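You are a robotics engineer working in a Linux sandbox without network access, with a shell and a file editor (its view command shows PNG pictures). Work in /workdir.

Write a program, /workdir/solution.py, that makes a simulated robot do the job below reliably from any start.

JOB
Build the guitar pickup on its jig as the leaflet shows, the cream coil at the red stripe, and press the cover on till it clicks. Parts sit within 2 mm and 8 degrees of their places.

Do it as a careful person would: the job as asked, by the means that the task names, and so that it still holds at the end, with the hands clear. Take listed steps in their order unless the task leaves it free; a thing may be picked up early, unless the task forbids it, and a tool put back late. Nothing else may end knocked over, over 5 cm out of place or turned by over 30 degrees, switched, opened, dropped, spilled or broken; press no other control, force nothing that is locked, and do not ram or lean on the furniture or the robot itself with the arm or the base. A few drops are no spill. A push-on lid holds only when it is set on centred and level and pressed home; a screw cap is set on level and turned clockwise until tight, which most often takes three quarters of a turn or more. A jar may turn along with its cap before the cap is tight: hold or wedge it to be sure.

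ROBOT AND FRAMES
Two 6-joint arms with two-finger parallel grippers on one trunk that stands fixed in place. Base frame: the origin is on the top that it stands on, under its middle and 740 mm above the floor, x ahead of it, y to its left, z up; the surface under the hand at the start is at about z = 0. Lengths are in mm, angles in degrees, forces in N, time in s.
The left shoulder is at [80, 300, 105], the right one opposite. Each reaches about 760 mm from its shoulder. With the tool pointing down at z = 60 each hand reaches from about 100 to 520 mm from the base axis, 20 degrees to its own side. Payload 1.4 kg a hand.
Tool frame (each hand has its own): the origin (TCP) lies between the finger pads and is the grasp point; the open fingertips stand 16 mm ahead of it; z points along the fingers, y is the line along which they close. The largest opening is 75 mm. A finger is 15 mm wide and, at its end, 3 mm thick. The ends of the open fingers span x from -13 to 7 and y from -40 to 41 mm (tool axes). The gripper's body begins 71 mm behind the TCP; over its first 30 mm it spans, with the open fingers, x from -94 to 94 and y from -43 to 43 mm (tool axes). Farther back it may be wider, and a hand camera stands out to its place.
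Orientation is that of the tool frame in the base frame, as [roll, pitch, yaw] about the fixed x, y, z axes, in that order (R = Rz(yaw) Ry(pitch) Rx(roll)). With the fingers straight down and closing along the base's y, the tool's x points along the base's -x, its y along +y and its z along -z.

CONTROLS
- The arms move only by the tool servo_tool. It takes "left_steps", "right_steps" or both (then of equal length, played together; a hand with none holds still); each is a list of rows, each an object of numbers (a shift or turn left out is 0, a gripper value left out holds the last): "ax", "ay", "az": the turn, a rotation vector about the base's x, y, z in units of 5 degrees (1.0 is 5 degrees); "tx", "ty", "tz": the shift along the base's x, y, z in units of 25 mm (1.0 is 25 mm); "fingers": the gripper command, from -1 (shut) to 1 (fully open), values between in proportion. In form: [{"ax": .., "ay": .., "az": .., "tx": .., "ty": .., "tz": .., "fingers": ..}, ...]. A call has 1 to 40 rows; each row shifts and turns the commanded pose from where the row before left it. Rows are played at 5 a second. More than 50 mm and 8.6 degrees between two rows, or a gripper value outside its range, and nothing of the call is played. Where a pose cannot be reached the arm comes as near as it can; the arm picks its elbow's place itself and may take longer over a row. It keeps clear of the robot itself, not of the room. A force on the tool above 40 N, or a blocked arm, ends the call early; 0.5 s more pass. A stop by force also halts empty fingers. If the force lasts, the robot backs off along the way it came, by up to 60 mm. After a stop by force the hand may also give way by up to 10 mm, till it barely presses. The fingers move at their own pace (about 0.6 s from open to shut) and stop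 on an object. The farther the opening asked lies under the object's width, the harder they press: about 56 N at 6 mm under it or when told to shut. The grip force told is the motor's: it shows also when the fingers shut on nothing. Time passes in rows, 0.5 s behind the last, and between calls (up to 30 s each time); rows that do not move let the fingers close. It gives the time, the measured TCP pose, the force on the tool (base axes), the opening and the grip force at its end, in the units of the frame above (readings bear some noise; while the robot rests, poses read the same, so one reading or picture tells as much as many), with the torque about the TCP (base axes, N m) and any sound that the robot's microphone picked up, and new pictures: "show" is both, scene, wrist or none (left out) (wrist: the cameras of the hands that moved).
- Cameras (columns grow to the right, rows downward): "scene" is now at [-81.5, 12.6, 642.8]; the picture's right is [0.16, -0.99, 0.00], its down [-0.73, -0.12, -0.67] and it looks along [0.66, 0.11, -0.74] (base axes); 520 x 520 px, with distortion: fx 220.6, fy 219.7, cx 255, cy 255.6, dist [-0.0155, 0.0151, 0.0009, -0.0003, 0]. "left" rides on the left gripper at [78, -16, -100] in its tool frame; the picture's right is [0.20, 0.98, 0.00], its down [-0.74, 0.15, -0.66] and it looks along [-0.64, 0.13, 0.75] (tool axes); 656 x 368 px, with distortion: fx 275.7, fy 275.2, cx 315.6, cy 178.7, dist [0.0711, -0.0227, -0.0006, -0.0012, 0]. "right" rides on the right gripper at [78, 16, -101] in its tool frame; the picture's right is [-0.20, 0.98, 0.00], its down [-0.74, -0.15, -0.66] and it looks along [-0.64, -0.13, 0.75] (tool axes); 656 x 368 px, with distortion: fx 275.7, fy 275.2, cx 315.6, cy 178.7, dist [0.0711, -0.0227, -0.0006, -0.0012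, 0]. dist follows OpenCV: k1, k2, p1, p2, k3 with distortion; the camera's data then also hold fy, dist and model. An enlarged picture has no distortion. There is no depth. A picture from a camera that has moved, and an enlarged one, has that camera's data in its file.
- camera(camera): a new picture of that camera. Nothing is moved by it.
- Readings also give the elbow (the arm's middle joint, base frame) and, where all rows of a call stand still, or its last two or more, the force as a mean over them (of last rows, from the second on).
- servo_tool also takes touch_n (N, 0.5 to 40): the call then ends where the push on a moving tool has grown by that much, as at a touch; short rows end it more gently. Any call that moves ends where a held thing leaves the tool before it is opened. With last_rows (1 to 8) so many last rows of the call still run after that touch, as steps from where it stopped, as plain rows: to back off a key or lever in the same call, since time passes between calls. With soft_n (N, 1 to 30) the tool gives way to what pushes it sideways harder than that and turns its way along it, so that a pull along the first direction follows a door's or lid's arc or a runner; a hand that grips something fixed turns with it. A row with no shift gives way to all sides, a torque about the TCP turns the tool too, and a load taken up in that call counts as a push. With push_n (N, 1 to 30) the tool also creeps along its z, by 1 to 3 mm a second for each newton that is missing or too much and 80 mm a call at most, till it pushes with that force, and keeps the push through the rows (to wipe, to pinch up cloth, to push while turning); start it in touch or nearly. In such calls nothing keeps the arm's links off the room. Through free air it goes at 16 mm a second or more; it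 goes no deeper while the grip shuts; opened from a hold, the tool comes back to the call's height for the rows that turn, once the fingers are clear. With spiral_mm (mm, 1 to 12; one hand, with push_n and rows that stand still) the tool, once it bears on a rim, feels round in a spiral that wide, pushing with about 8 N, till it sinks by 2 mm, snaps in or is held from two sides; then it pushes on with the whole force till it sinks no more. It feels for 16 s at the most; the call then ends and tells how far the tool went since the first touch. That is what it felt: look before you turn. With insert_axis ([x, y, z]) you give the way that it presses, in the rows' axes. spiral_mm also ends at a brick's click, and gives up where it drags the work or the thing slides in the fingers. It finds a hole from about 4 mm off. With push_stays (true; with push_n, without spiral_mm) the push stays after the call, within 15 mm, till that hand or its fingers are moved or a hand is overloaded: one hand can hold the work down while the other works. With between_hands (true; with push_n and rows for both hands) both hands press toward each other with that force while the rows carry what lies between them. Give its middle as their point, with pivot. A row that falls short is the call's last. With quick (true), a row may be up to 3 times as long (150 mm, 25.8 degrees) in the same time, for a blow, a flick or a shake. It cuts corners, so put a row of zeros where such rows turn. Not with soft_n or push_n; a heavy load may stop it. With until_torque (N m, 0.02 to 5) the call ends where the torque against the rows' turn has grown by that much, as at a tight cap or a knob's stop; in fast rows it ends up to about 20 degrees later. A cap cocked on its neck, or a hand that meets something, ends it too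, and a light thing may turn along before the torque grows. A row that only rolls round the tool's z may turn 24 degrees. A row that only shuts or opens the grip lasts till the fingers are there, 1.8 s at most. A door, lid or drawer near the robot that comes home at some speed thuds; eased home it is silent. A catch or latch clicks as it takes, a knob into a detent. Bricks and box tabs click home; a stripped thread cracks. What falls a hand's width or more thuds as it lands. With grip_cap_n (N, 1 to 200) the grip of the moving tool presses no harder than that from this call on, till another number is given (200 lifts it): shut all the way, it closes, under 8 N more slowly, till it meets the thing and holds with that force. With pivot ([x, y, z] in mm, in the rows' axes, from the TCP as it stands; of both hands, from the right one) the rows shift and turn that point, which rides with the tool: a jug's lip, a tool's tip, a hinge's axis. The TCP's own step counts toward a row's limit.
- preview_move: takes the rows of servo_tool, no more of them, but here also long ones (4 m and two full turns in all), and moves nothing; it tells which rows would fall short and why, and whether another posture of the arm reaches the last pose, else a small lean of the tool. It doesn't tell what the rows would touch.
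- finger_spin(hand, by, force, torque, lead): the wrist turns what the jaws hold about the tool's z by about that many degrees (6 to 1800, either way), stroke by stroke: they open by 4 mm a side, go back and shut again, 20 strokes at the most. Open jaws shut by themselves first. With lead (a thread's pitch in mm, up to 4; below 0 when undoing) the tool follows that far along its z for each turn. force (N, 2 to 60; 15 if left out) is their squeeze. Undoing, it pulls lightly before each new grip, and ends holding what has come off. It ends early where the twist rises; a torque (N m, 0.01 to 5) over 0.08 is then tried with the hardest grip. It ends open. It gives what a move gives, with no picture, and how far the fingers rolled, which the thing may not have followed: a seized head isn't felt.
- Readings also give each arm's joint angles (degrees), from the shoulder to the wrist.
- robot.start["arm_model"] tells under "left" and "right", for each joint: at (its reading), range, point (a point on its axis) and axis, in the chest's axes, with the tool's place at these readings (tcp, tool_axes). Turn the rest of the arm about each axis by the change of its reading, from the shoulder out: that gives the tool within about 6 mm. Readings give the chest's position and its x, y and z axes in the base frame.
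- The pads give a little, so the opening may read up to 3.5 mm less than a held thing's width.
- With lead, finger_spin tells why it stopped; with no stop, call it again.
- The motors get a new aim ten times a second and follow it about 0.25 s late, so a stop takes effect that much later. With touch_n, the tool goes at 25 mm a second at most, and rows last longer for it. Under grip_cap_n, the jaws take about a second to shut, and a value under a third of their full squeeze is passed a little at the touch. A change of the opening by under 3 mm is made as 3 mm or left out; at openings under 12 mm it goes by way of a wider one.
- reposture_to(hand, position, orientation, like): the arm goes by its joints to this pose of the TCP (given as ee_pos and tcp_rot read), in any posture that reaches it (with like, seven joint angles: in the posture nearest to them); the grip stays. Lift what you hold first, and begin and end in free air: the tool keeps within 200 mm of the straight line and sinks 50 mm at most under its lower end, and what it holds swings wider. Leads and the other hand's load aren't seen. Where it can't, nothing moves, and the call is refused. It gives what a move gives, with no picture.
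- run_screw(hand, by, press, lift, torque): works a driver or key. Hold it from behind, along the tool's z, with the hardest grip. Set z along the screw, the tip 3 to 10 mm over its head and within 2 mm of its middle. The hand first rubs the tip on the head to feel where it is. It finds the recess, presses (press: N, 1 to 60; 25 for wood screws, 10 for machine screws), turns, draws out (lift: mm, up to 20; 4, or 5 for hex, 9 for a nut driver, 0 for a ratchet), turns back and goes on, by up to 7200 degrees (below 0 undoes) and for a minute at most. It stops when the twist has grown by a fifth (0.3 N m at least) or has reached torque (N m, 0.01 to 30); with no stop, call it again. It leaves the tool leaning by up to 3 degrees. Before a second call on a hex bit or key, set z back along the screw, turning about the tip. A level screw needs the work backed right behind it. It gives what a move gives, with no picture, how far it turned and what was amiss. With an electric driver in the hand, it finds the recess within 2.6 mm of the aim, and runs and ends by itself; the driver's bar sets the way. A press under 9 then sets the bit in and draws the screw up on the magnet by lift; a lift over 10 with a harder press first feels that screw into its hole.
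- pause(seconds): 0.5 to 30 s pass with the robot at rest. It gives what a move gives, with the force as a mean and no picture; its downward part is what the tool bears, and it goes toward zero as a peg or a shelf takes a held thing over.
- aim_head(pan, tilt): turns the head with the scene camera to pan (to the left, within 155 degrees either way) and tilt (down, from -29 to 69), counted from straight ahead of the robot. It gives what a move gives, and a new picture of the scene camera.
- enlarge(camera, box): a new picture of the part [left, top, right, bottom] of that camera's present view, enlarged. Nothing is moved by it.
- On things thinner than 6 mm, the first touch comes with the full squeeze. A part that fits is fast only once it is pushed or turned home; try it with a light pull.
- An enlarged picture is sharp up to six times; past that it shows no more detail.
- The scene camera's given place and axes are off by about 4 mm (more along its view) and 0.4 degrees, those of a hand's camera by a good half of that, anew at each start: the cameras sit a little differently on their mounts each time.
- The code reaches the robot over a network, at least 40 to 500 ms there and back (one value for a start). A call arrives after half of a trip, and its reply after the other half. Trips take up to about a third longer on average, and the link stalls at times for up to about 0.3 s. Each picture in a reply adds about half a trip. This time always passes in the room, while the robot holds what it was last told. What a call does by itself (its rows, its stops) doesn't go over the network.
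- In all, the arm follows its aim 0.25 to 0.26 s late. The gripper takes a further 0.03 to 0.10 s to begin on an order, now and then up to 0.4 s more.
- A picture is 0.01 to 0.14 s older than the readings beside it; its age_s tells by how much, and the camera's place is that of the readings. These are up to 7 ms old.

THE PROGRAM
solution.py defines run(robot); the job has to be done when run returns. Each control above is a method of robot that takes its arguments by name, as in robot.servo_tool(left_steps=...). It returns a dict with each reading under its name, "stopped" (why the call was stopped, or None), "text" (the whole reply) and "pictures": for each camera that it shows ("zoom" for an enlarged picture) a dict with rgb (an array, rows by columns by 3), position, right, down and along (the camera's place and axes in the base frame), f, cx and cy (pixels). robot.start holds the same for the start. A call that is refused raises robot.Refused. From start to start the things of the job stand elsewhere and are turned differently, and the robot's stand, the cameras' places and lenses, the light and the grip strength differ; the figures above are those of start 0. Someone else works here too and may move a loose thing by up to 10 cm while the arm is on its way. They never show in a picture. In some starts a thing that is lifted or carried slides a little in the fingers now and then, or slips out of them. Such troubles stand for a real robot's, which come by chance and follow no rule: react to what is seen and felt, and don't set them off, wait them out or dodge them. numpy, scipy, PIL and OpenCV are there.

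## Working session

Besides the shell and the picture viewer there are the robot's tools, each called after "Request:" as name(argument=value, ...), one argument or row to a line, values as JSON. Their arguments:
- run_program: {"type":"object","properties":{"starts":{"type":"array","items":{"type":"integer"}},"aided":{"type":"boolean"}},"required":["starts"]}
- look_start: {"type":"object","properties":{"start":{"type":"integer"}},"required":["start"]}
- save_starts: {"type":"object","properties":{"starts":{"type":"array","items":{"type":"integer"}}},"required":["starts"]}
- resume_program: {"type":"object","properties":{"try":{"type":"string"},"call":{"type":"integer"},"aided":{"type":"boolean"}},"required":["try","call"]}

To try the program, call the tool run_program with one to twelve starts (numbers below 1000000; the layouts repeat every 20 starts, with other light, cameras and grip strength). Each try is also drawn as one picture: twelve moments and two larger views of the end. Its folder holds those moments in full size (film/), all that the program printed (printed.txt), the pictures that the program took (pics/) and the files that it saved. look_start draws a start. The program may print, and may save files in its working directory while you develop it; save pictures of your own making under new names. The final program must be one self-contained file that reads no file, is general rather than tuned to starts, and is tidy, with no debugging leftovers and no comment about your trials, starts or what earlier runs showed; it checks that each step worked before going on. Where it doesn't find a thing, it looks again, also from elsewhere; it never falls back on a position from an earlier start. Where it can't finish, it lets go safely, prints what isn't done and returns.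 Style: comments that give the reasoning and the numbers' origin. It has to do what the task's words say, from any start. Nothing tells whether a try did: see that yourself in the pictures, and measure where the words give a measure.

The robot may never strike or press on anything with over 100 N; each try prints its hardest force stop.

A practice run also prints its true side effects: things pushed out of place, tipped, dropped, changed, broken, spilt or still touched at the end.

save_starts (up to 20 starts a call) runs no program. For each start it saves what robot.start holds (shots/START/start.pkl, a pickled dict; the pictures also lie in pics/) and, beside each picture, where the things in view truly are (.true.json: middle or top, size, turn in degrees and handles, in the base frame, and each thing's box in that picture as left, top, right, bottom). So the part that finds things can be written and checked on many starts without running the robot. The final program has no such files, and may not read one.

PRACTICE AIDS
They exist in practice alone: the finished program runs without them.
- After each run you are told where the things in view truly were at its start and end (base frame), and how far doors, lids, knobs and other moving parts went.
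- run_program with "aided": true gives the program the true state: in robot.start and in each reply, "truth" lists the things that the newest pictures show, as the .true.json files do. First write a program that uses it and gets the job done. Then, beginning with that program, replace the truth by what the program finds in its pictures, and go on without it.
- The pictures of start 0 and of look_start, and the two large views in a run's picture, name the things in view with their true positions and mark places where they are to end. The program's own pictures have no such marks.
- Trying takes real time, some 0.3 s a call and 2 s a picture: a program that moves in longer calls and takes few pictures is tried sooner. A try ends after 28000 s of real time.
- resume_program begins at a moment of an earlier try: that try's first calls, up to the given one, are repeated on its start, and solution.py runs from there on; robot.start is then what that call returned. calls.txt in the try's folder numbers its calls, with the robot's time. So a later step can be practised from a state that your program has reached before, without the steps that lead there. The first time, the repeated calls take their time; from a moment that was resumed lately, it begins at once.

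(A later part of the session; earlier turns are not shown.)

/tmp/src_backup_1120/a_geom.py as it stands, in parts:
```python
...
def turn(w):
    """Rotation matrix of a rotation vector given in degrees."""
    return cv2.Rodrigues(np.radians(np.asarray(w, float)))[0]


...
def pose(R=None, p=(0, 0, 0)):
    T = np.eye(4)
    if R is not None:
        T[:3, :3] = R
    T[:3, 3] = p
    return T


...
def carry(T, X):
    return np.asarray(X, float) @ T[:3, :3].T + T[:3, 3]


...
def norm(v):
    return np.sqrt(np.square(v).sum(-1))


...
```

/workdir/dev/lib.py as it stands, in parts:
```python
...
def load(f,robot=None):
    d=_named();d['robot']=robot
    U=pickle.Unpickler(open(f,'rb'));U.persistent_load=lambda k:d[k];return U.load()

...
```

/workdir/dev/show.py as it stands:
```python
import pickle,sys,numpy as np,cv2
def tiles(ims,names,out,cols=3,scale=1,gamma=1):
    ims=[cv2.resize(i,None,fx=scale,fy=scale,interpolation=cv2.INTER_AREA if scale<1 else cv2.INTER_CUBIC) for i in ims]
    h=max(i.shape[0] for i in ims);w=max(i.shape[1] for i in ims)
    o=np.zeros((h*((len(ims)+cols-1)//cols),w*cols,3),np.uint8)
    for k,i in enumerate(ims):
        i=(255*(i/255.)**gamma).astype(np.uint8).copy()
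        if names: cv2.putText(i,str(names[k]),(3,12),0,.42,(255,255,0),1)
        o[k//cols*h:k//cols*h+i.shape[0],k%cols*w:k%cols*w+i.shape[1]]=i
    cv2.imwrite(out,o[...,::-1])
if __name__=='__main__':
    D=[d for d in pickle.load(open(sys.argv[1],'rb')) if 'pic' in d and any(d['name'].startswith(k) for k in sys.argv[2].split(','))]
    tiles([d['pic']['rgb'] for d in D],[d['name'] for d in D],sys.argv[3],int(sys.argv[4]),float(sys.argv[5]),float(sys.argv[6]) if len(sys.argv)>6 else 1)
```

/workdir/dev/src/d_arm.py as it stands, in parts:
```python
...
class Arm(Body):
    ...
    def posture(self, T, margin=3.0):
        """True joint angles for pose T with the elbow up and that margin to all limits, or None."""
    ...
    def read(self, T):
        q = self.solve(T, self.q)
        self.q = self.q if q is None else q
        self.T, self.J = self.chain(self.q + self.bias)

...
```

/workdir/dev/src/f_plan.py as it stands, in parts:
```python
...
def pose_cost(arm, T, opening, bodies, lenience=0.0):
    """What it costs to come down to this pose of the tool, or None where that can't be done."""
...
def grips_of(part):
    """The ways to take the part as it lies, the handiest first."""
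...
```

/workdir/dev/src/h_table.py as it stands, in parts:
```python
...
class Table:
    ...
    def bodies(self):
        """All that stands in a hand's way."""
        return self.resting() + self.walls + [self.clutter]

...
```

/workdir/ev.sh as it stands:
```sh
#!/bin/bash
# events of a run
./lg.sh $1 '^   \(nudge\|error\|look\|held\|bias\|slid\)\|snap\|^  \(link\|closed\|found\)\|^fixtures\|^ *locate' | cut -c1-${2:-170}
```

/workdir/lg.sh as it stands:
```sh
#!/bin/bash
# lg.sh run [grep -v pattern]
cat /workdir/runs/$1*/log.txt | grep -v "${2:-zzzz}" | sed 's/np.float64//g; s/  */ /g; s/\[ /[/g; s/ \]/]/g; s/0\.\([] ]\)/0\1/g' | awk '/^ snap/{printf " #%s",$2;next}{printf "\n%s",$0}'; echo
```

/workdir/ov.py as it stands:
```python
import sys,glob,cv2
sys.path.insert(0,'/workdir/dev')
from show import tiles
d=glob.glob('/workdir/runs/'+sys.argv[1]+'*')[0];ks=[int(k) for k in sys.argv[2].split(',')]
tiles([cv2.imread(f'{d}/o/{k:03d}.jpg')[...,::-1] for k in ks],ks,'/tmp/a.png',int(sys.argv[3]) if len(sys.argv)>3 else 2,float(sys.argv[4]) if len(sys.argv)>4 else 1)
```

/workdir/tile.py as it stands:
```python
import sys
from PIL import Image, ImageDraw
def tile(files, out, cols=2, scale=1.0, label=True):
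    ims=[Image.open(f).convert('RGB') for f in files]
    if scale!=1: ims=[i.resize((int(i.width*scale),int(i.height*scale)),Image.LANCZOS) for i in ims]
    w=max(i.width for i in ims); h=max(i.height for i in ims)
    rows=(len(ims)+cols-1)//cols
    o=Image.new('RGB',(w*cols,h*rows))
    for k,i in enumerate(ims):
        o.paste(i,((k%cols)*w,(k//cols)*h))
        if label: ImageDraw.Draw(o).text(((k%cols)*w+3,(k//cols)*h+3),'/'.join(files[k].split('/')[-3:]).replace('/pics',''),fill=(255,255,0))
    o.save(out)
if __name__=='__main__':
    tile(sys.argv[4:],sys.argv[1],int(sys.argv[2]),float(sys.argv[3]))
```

```bash
cd /workdir; ./lg.sh 028_start2 | awk '/^== 5 black coil try 0/,/^== 5 black coil try 2/' | cut -c1-150 | grep -v "^ look" | head -30; ./lg.sh 028_start2 | awk '/^== 5 black coil try 1/,/^== 5 black coil try 2/' | cut -c1-170
```

```text
== 5 black coil try 0 call 150 t 248.4 cpu 27
grip bobbin [156.2 322.46 8.63] [0 1. 0] False left cost 5.7 11.04 18.04 tool [-0.99 0.12 -0 -0.06 -0.5 -0.87]
 bias left [-43. -44. 137. 72. 75. 29.] [1.81 1.96 0.17 -0.29 -0.03 -0.3] #65
 found bobbin [0.5 0.6 0.06 -0.04 0.21 -0.14] 0.88
 error [-60.22 -17.41 -15.05 13.58 9.45] h 79.6 miss 69.80
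 nudge [-10.97 23.83 0 5.8 -1.26 -1.95] got [-3.32 28.92 1.13 6.07 -5.93 -4.85]
 error [-11.06 38.48 11.07 -0.97 7.28] h 55.1 miss 44.62
 nudge [-10.06 7.67 0 -6.68 8.16 1.34] got [-3.82 11.65 0.26 -4.71 3.4 -2.27]
 error [2.09 29.12 10.18 -2.1 7.09] h 29.9 miss 32.62
 error [-1.39 30.55 10.75 -1.58 7.95] h 31.8 miss 34.20
 nudge [-7.6 -2.35 0 -3.16 5.12 3.41] got [-1.7 1.85 -0.07 -1.09 0.75 -0.32]
 error [0.15 25.61 9.94 -1.38 6.96] h 26.5 miss 28.65
 nudge [-5.84 -4.06 0 -2.21 4.12 3.61] got [0.19 -0.19 -0.01 -0.6 -0.01 0.34]
 error [-1.71 24.21 8.97 -0.86 6.91] h 25.1 miss 27.17
 nudge [-5.88 -3.83 0 -1.6 4.13 3.31] got [-0.03 -0.37 -0.02 -0.14 0.38 0.34]
 error [-1.74 22.78 8.25 -0.92 6.83] h 24.7 miss 25.59
 error [-1.31 23.4 8.14 -1.21 6.78] h 24.8 miss 26.25
 nudge [-5.98 -3.51 0 -1.57 3.65 2.71] got [-0.28 -0.55 -0.05 -0.36 0.15 0.45]
 error [-2.76 20.99 7.14 -0.86 6.25] h 24.2 miss 23.71
 nudge [-5.55 -2.89 0 -1.21 3.46 2.3] got [-0.13 -0.05 -0 -0.27 -0.01 -0.22]
 error [-3.27 19.96 6.78 -0.42 6.31] h 23.6 miss 22.68
TROUBLE the hand does not come over the part call 417
== 5 black coil try 1 call 417 t 372.2 cpu 38
fixtures jig 0.78/219 pole_board 0.89/446 coil_board 0.76/364 [0 0 -7.9 -0.27 0.19 0]
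FIXTURE MOVED [-2.27 -0.26 0 0 -0 -0.01]
MAP bob0.62 co 0.81 pog0.82 pog0.80 pog0.80 pog0.79 pos0.75 pog0.71 pog0.68 pos0.61 pos0.57 pos0.54 pos0.53 pos0.53 pos0.51 pos0.50 #69
grip bobbin [155.9 322.16 8.68] [-0 1. 0] True left cost 2.6 66.7 73.7 tool [0.12 0.99 -0 -0.5 0.06 -0.87]
 bias left [-71. 2. 96. 87. 91. -3.] [2.45 1.44 0.16 -0.28 -1.05 -0.18] #70
 revised False [0 0 0 0 0 0] [] #72
== 5 black coil try 2 call 437 t 392.2 cpu 44
== 5 black coil try 1 call 417 t 372.2 cpu 38
fixtures jig 0.78/219 pole_board 0.89/446 coil_board 0.76/364 [0 0 -7.9 -0.27 0.19 0]
FIXTURE MOVED [-2.27 -0.26 0 0 -0 -0.01]
MAP bob0.62 co 0.81 pog0.82 pog0.80 pog0.80 pog0.79 pos0.75 pog0.71 pog0.68 pos0.61 pos0.57 pos0.54 pos0.53 pos0.53 pos0.51 pos0.50 #69
grip bobbin [155.9 322.16 8.68] [-0 1. 0] True left cost 2.6 66.7 73.7 tool [0.12 0.99 -0 -0.5 0.06 -0.87]
 look 0 dbias [0 0 0 0 0 0] sd [4.63 3.99 4.42]
 bias left [-71. 2. 96. 87. 91. -3.] [2.45 1.44 0.16 -0.28 -1.05 -0.18] #70
 look 280 dbias [0 0 0 0 0 0] sd [6.67 5.81 6.37] #71
 revised False [0 0 0 0 0 0] [] #72
== 5 black coil try 2 call 437 t 392.2 cpu 44
```

```bash
cd /workdir; rm -f /tmp/a.png; python3 - <<'E'
import cv2,numpy as np
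im=cv2.imread('runs/028_start2/film.png');print(im.shape)
import glob;print(sorted(glob.glob('runs/028_start2/film/*')))
E
python3 tile.py /tmp/a.png 2 1 runs/028_start2/film/08* runs/028_start2/film/07* 2>&1 | tail -1
```

```text
(1000, 1280, 3)
['runs/028_start2/film/00_0s.png', 'runs/028_start2/film/01_38s.png', 'runs/028_start2/film/02_64s.png', 'runs/028_start2/film/03_86s.png', 'runs/028_start2/film/04_110s.png', 'runs/028_start2/film/05_141s.png', 'runs/028_start2/film/06_186s.png', 'runs/028_start2/film/07_237s.png', 'runs/028_start2/film/08_292s.png', 'runs/028_start2/film/09_363s.png', 'runs/028_start2/film/10_433s.png', 'runs/028_start2/film/11_511s.png']
```

View /workdir/runs/028_start2/film.png

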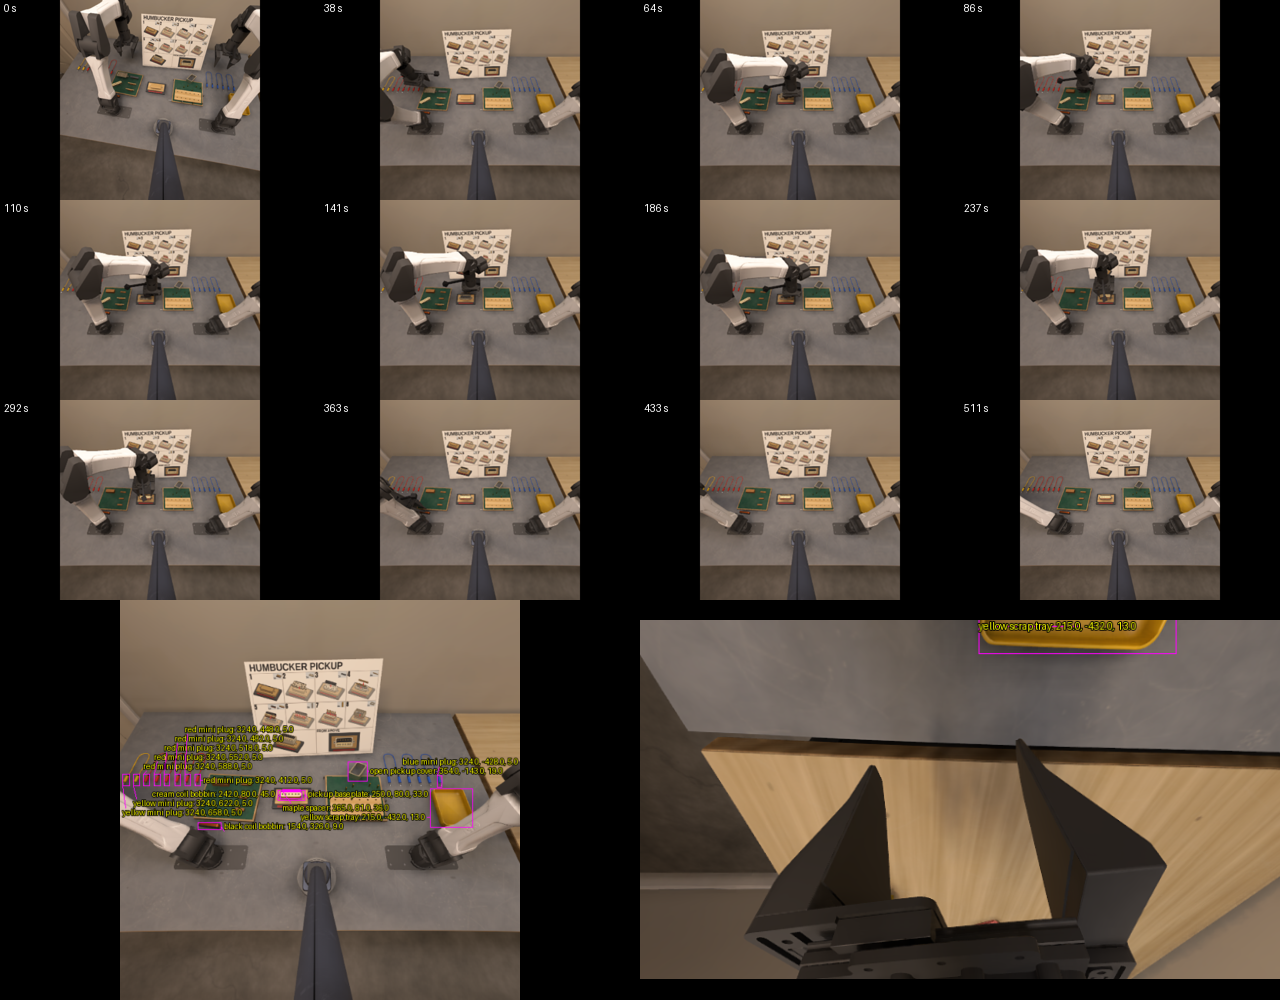

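```bash
cd /workdir; cat > dev/t_self.py <<'E'
import sys; sys.path.insert(0,'/workdir/dev')
from lib import *
d=pickle.load(open('/workdir/runs/027_start2/pv.pkl','rb'))[0];arm=load('/workdir/runs/027_start2/arm.pkl')
def joints(q):
    T=np.eye(4);P=[];A=[]
    for axis,point,by in zip(arm.axes,arm.points,q-arm.zero):
        P.append(carry(T,point));A.append(T[:3,:3]@axis);R=turn(axis*by);T=T@pose(R,point-R@point)
    return np.array(P),np.array(A),T@arm.home
def seg(X,a,b):
    t=((X-a)@(b-a)/max((b-a)@(b-a),1e-9)).clip(0,1);return norm(X-a-t[:,None]*(b-a))
G=np.array([(x,y,z) for x in range(-104,125,13) for y in range(-96,97,16) for z in range(-200,17,18)],float)
F=[];L=[]
for q,t in d:
    P,A,T=joints(q);X=carry(T,G);b=np.array([60,300,0.])
    F.append(np.r_[seg(X,b,b+60*EZ),seg(X,b,b+105*EZ),seg(X,P[1]-25*A[1],P[1]+25*A[1]),seg(X,P[1],P[2]),seg(X,P[2],P[3]),seg(X,b-[0,100,0],b+[0,100,0])]);L.append('every row' not in t)
F=np.array(F);L=np.array(L);names=['col60','col105','sh','upper','fore','foot'];left=L.copy();print(L.sum())
for k in range(7):
    neg=np.sort(F[~L],0)[2];cov=(F[left]<neg).sum(0);j=cov.argmax();print(names[j//len(G)],G[j%len(G)],round(neg[j],1),cov[j],'of',left.sum());left&=~(F[:,j]<neg[j])
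Q=np.array([q for q,t in d]);print(Q[left].round())
print([t[:130] for (q,t),l in zip(d,left) if l][:6])
E
python3 dev/t_self.py
```

```text
278
upper [-39.   0. -92.] 114.6 133 of 278
upper [  78.  -16. -164.] 77.5 58 of 145
foot [-26. -16. -92.] 135.3 26 of 87
sh [-39.   0. -20.] 102.1 16 of 61
foot [-91.   0.  16.] 86.2 8 of 45
col105 [ 91. -48.  -2.] 32.8 5 of 37
foot [ 0. 48. -2.] 47.9 5 of 32
[[ 88. -25. 140.  61.  78. -69.]
 [ 93.   3. 131.  61. 105. -44.]
 [110.   2. 131.  70. 104. -30.]
 [ 85. -18. 144.  42.  76. -46.]
 [102. -21. 132.  69.  91. -91.]
 [107. -11. 135.  66.  97. -34.]
 [ 43. -33. 149.  57.  61. -77.]
 [ 80.  36. 103.  84.  86.   5.]
 [114.   8. 119.  80. 121. -46.]
 [ 10.  -9. 141.  73.  62.  44.]
 [114.   2. 128.  73. 114. -45.]
 [ 79. -29. 139.  70.  71. -92.]
 [131.  -1. 137.  62. 126. -61.]
 [ 84.   9. 122.  58.  92. -13.]
 [ 89.  11. 128.  61. 110. -43.]
 [-26. -32. 143.  66.  97.  70.]
 [ 98.  -7. 135.  51.  89. -68.]
 [ 90. -10. 132.  56.  87. -63.]
 [111. -15. 137.  64.  97. -48.]
 [102. -15. 134.  61.  92. -77.]
 [-24. -20. 147.  62.  79.  49.]
 [ 89. -12. 134.  62.  96. -58.]
 [ 87.  22. 113.  69. 102. -24.]
 [ 95. -11. 139.  50.  86. -57.]
 [108.   5. 132.  61. 113. -53.]
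 [ 24. -14. 141.  73. 109. -42.]
 [ 97.   4. 129.  60. 101. -37.]]
["left hand would fall short: row 3, 4 (row 3: the arm would meet the robot's body; short by 94.0 mm and 0.0 degrees; another postur", "left hand would fall short: row 3, 4 (row 3: the arm would meet the robot's body; short by 62.0 mm and 7.0 degrees; another postur", "left hand would fall short: row 2, 3, 4 (row 2: the arm would meet the robot's body; short by 91.0 mm and 24.0 degrees; no clear p", "left hand would fall short: row 3, 4 (row 3: the arm would meet the robot's body; short by 46.0 mm and 2.0 degrees; another postur", "left hand would fall short: row 2, 3, 4 (row 2: the arm would meet the robot's body; short by 82.0 mm and 28.0 degrees; another po", "left hand would fall short: row 2, 3, 4 (row 2: the arm would meet the robot's body; short by 84.0 mm and 22.0 degrees; no clear p"]
```

```bash
cd /workdir; python3 - <<'E'
s=open('dev/t_self.py').read()
s=s.replace("def joints","d=[(q,t) for q,t in d if 'every row' in t or 'short: row 4 (' in t]\ndef joints")
s=s.replace("[2];cov","[1];cov").replace("print(Q[left].round())","print(Q[left].round()[:12])").replace("print([t[:130]","print([t[75:110]")
s=s.replace("range(-200,17,18)","range(-254,17,18)")
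open('dev/t_self.py','w').write(s)
E
python3 dev/t_self.py
```

```text
220
upper [-39.   0. -92.] 114.0 112 of 220
upper [  78.  -16. -164.] 77.5 58 of 108
sh [-39.   0.  -2.] 103.0 15 of 50
foot [ -26.  -16. -110.] 148.2 11 of 35
sh [-13. -96. -74.] 31.7 5 of 24
col60 [ 91. -48. -20.] 39.3 4 of 19
col105 [  0.  80. -56.] 52.2 4 of 15
[[-44.   3. 138.  67.  85.  10.]
 [ 80.  36. 103.  84.  86.   5.]
 [ 79. -29. 139.  70.  71. -92.]
 [ 84.   9. 122.  58.  92. -13.]
 [ 59.   8. 129.  79.  85.   7.]
 [-60.  -6. 143.  63.  83.  19.]
 [ 82. -20. 140.  66. 105. 112.]
 [ 59. -11. 140.  60.  77.  56.]
 [ 68. -16. 141.  60.  86.  44.]
 [ 87.  22. 113.  69. 102. -24.]
 [ 17.   7. 130.  81.  97.  -8.]]
['dy; short by 4.0 mm and 1.0 degrees', 'dy; short by 48.0 mm and 15.0 degre', 'dy; short by 14.0 mm and 0.0 degree', 'dy; short by 49.0 mm and 4.0 degree', 'dy; short by 17.0 mm and 3.0 degree', 'dy; short by 30.0 mm and 3.0 degree']
```

```bash
cd /workdir; cat > dev/t_self2.py <<'E'
exec(open('/workdir/dev/t_self.py').read().split('G=np')[0])
from scipy.optimize import differential_evolution as de
def feats(q):
    P,A,T=joints(q);b=np.array([60,300,0.]);o=[]
    for pts in ([(-44,0,-100)],[(-44,0,-50)],[(-44,0,0)],[(78,-16,-100)],[(78,-16,-160)],[(-44,90,-80),(-44,-90,-80)],[(0,0,0)]):
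        X=carry(T,pts);o+=[seg(X,P[1],P[2]).min(),seg(X,b,b+70*EZ).min()]
    return o
F=np.array([feats(q) for q,t in d]);L=np.array(['every row' not in t for q,t in d])
def cost(t): p=(F<t).any(1);return (L&~p).sum()*1.5+(~L&p).sum()
r=de(cost,[(20,160)]*14,seed=1,maxiter=400,popsize=15,tol=0,polish=False);t=r.x;p=(F<t).any(1);print(t.round().reshape(-1,2).T,(L&~p).sum(),(~L&p).sum(),len(L),L.sum())
print('unique',[int(((F<t).sum(1)==1)[F[:,k]<t[k]].sum()) for k in range(14)])
m=(F-t).min(1);print('missed margins',np.sort(m[L&~p]).round())
job=load('/workdir/runs/028_start2/s5_0.pkl');arm=job.arms[0]
for q in ([-43,-44,137,72,75,29],):
    print((np.array(feats(np.array(q,float)))-t).round())
part=[x for x in job.table.loose if x.kind is BOBBIN][0];out=[]
for g in grips_of(part):
    T=part.T@g.link;c=pose_cost(arm,T,g.opening,job.table.bodies())
    if c is not None:
        q=arm.posture(T);out.append(((np.array(feats(q))-t).min().round(),round(g.cost+c,1),g.width,q.round(),T[:3,2]))
for o in sorted(out,key=lambda o:-o[0])[:14]: print(*o)
print([o[0] for o in out if abs(o[2]-11.04)<.1][:30])
E
python3 dev/t_self2.py
```

```text
[[100. 115.  92.  57.  77.  26.  70.]
 [ 28. 146.  43.  66.  52.  60.  96.]] 17 24 642 220
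unique [0, 0, 1, 21, 0, 0, 4, 0, 16, 0, 0, 0, 0, 6]
missed margins [ 1.  3.  4.  4.  6.  8.  8. 10. 13. 14. 19. 23. 23. 26. 41. 49. 56.]
[ 45. 156.  15.  18.  41. 115.  53.  93.  42. 149.  76.  77.  37.  35.]
6.0 4.6 66.7 [ -1.  14. 129.  71.  95.  -7.] [-0.57  0.07 -0.82]
6.0 5.4 66.7 [ -1.  14. 129.  71.  95.  -7.] [-0.57  0.07 -0.82]
4.0 2.9 66.7 [ -1.  14. 130.  70.  95.  -7.] [-0.57  0.07 -0.82]
4.0 3.6 66.7 [ -1.  14. 130.  71.  95.  -7.] [-0.57  0.07 -0.82]
4.0 3.7 66.7 [ -1.  14. 130.  70.  95.  -7.] [-0.57  0.07 -0.82]
4.0 4.4 66.7 [ -1.  14. 130.  71.  95.  -7.] [-0.57  0.07 -0.82]
2.0 3.9 66.7 [ -2.  13. 131.  70.  95.  -7.] [-0.57  0.07 -0.82]
2.0 4.6 66.7 [ -2.  13. 131.  71.  95.  -7.] [-0.57  0.07 -0.82]
2.0 4.7 66.7 [ -2.  13. 131.  70.  95.  -7.] [-0.57  0.07 -0.82]
2.0 5.4 66.7 [ -2.  13. 131.  71.  95.  -7.] [-0.57  0.07 -0.82]
2.0 6.1 11.04 [-56.   8. 138.  66.  75.  23.] [-0.07 -0.57 -0.82]
2.0 6.8 11.04 [-56.   8. 138.  67.  75.  23.] [-0.07 -0.57 -0.82]
2.0 7.1 11.04 [-56.   8. 138.  66.  75.  23.] [-0.07 -0.57 -0.82]
2.0 7.5 11.04 [-56.   7. 137.  67.  75.  23.] [-0.07 -0.57 -0.82]
[np.float64(-11.0), np.float64(-7.0), np.float64(-5.0), np.float64(-11.0), np.float64(-11.0), np.float64(-7.0), np.float64(-7.0), np.float64(-5.0), np.float64(-11.0), np.float64(-5.0), np.float64(-11.0), np.float64(-7.0), np.float64(-7.0), np.float64(-5.0), np.float64(-5.0), np.float64(-11.0), np.float64(-7.0), np.float64(-8.0), np.float64(-5.0), np.float64(-18.0), np.float64(-3.0), np.float64(-8.0), np.float64(-8.0), np.float64(-15.0), np.float64(0.0), np.float64(-13.0), np.float64(2.0), np.float64(-18.0), np.float64(-3.0), np.float64(-18.0)]
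```

```bash
cd /workdir; ./lg.sh 028_start6 | grep "revised" | grep -o '#[0-9]*$' | tr '\n' ' '; ./ev.sh 028_start6 140 | awk '/^== 11 silver pole try 3/,0' | head -30 | grep -v ^==; rm -f /tmp/a.png; python3 ov.py 028_start6 106,149,152,170,173,176 2 1
```

```text
#84 #90 #106 #109 #123 #134 #149 #152 #155 #170 #173 #176 #179 #184 #187 #190 #193 #196 #199 #202 #205 #208 #219 #222 NO GRIP; inspecting [395.21 -377.32 2.37]
 revised False [0 0 0 0 0 0] []
MAP co 0.84 pog0.79 pog0.66 pog0.62 pog0.60 pog0.58 pog0.54 pos0.41 pog0.35
MAP co 0.84 pos0.83 pog0.78 pos0.75 pos0.72 pos0.69 pog0.66 pos0.64 pos0.64 pog0.61 pog0.60 pos0.58
grip pole [366.17 -555.55 8.99] [-0 -0 1.] True right cost 0.0 4.76 11.76 tool [0 1. 0 -0 -0 -1.]
 revised False [0 0 0 0 0 0] []
grip pole [378.7 -555.64 8.99] [-0 -0 1.] True right cost 0.0 4.76 11.76 tool [0.26 0.97 -0 -0 -0 -1.]
 revised False [0 0 0 0 0 0] []
grip pole [373.06 -555.53 8.99] [-0 -0 1.] True right cost 0.0 4.76 11.76 tool [0.71 0.71 -0 -0 -0 -1.]
 revised False [0 0 0 0 0 0] []
grip pole [416.25 -556.1 9.] [-0 -0 1.] True right cost 0.0 4.76 11.76 tool [0 1. -0 -0 -0 -1.]
 revised False [0 0 0 0 0 0] []
grip pole [354.63 -555.21 9.] [-0 -0 1.] True right cost 0.0 4.76 11.76 tool [0.71 0.71 -0 -0 -0 -1.]
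 revised False [0 0 0 0 0 0] []
grip pole [483.46 -555.66 8.99] [-0 -0 1.] True right cost 0.0 4.76 11.76 tool [-0.97 0.26 0 -0 -0 -1.]
 revised False [0 0 0 0 0 0] []
grip pole [391.4 -558.74 2.37] [0 1. 0] True right cost 3.5 4.76 11.76 tool [0.5 0.87 -0 0.56 -0.32 -0.77]
 revised False [0 0 0 0 0 0] [('silver', (0.62), np.float32(-0.61))]
grip pole [378.04 -583.19 2.38] [-0 1. -0] True right cost 3.5 4.76 11.76 tool [-0.08 1. 0 0.64 0.05 -0.77]
 revised False [0 0 0 0 0 0] [('silver', (0.47), np.float32(-0.13))]
```

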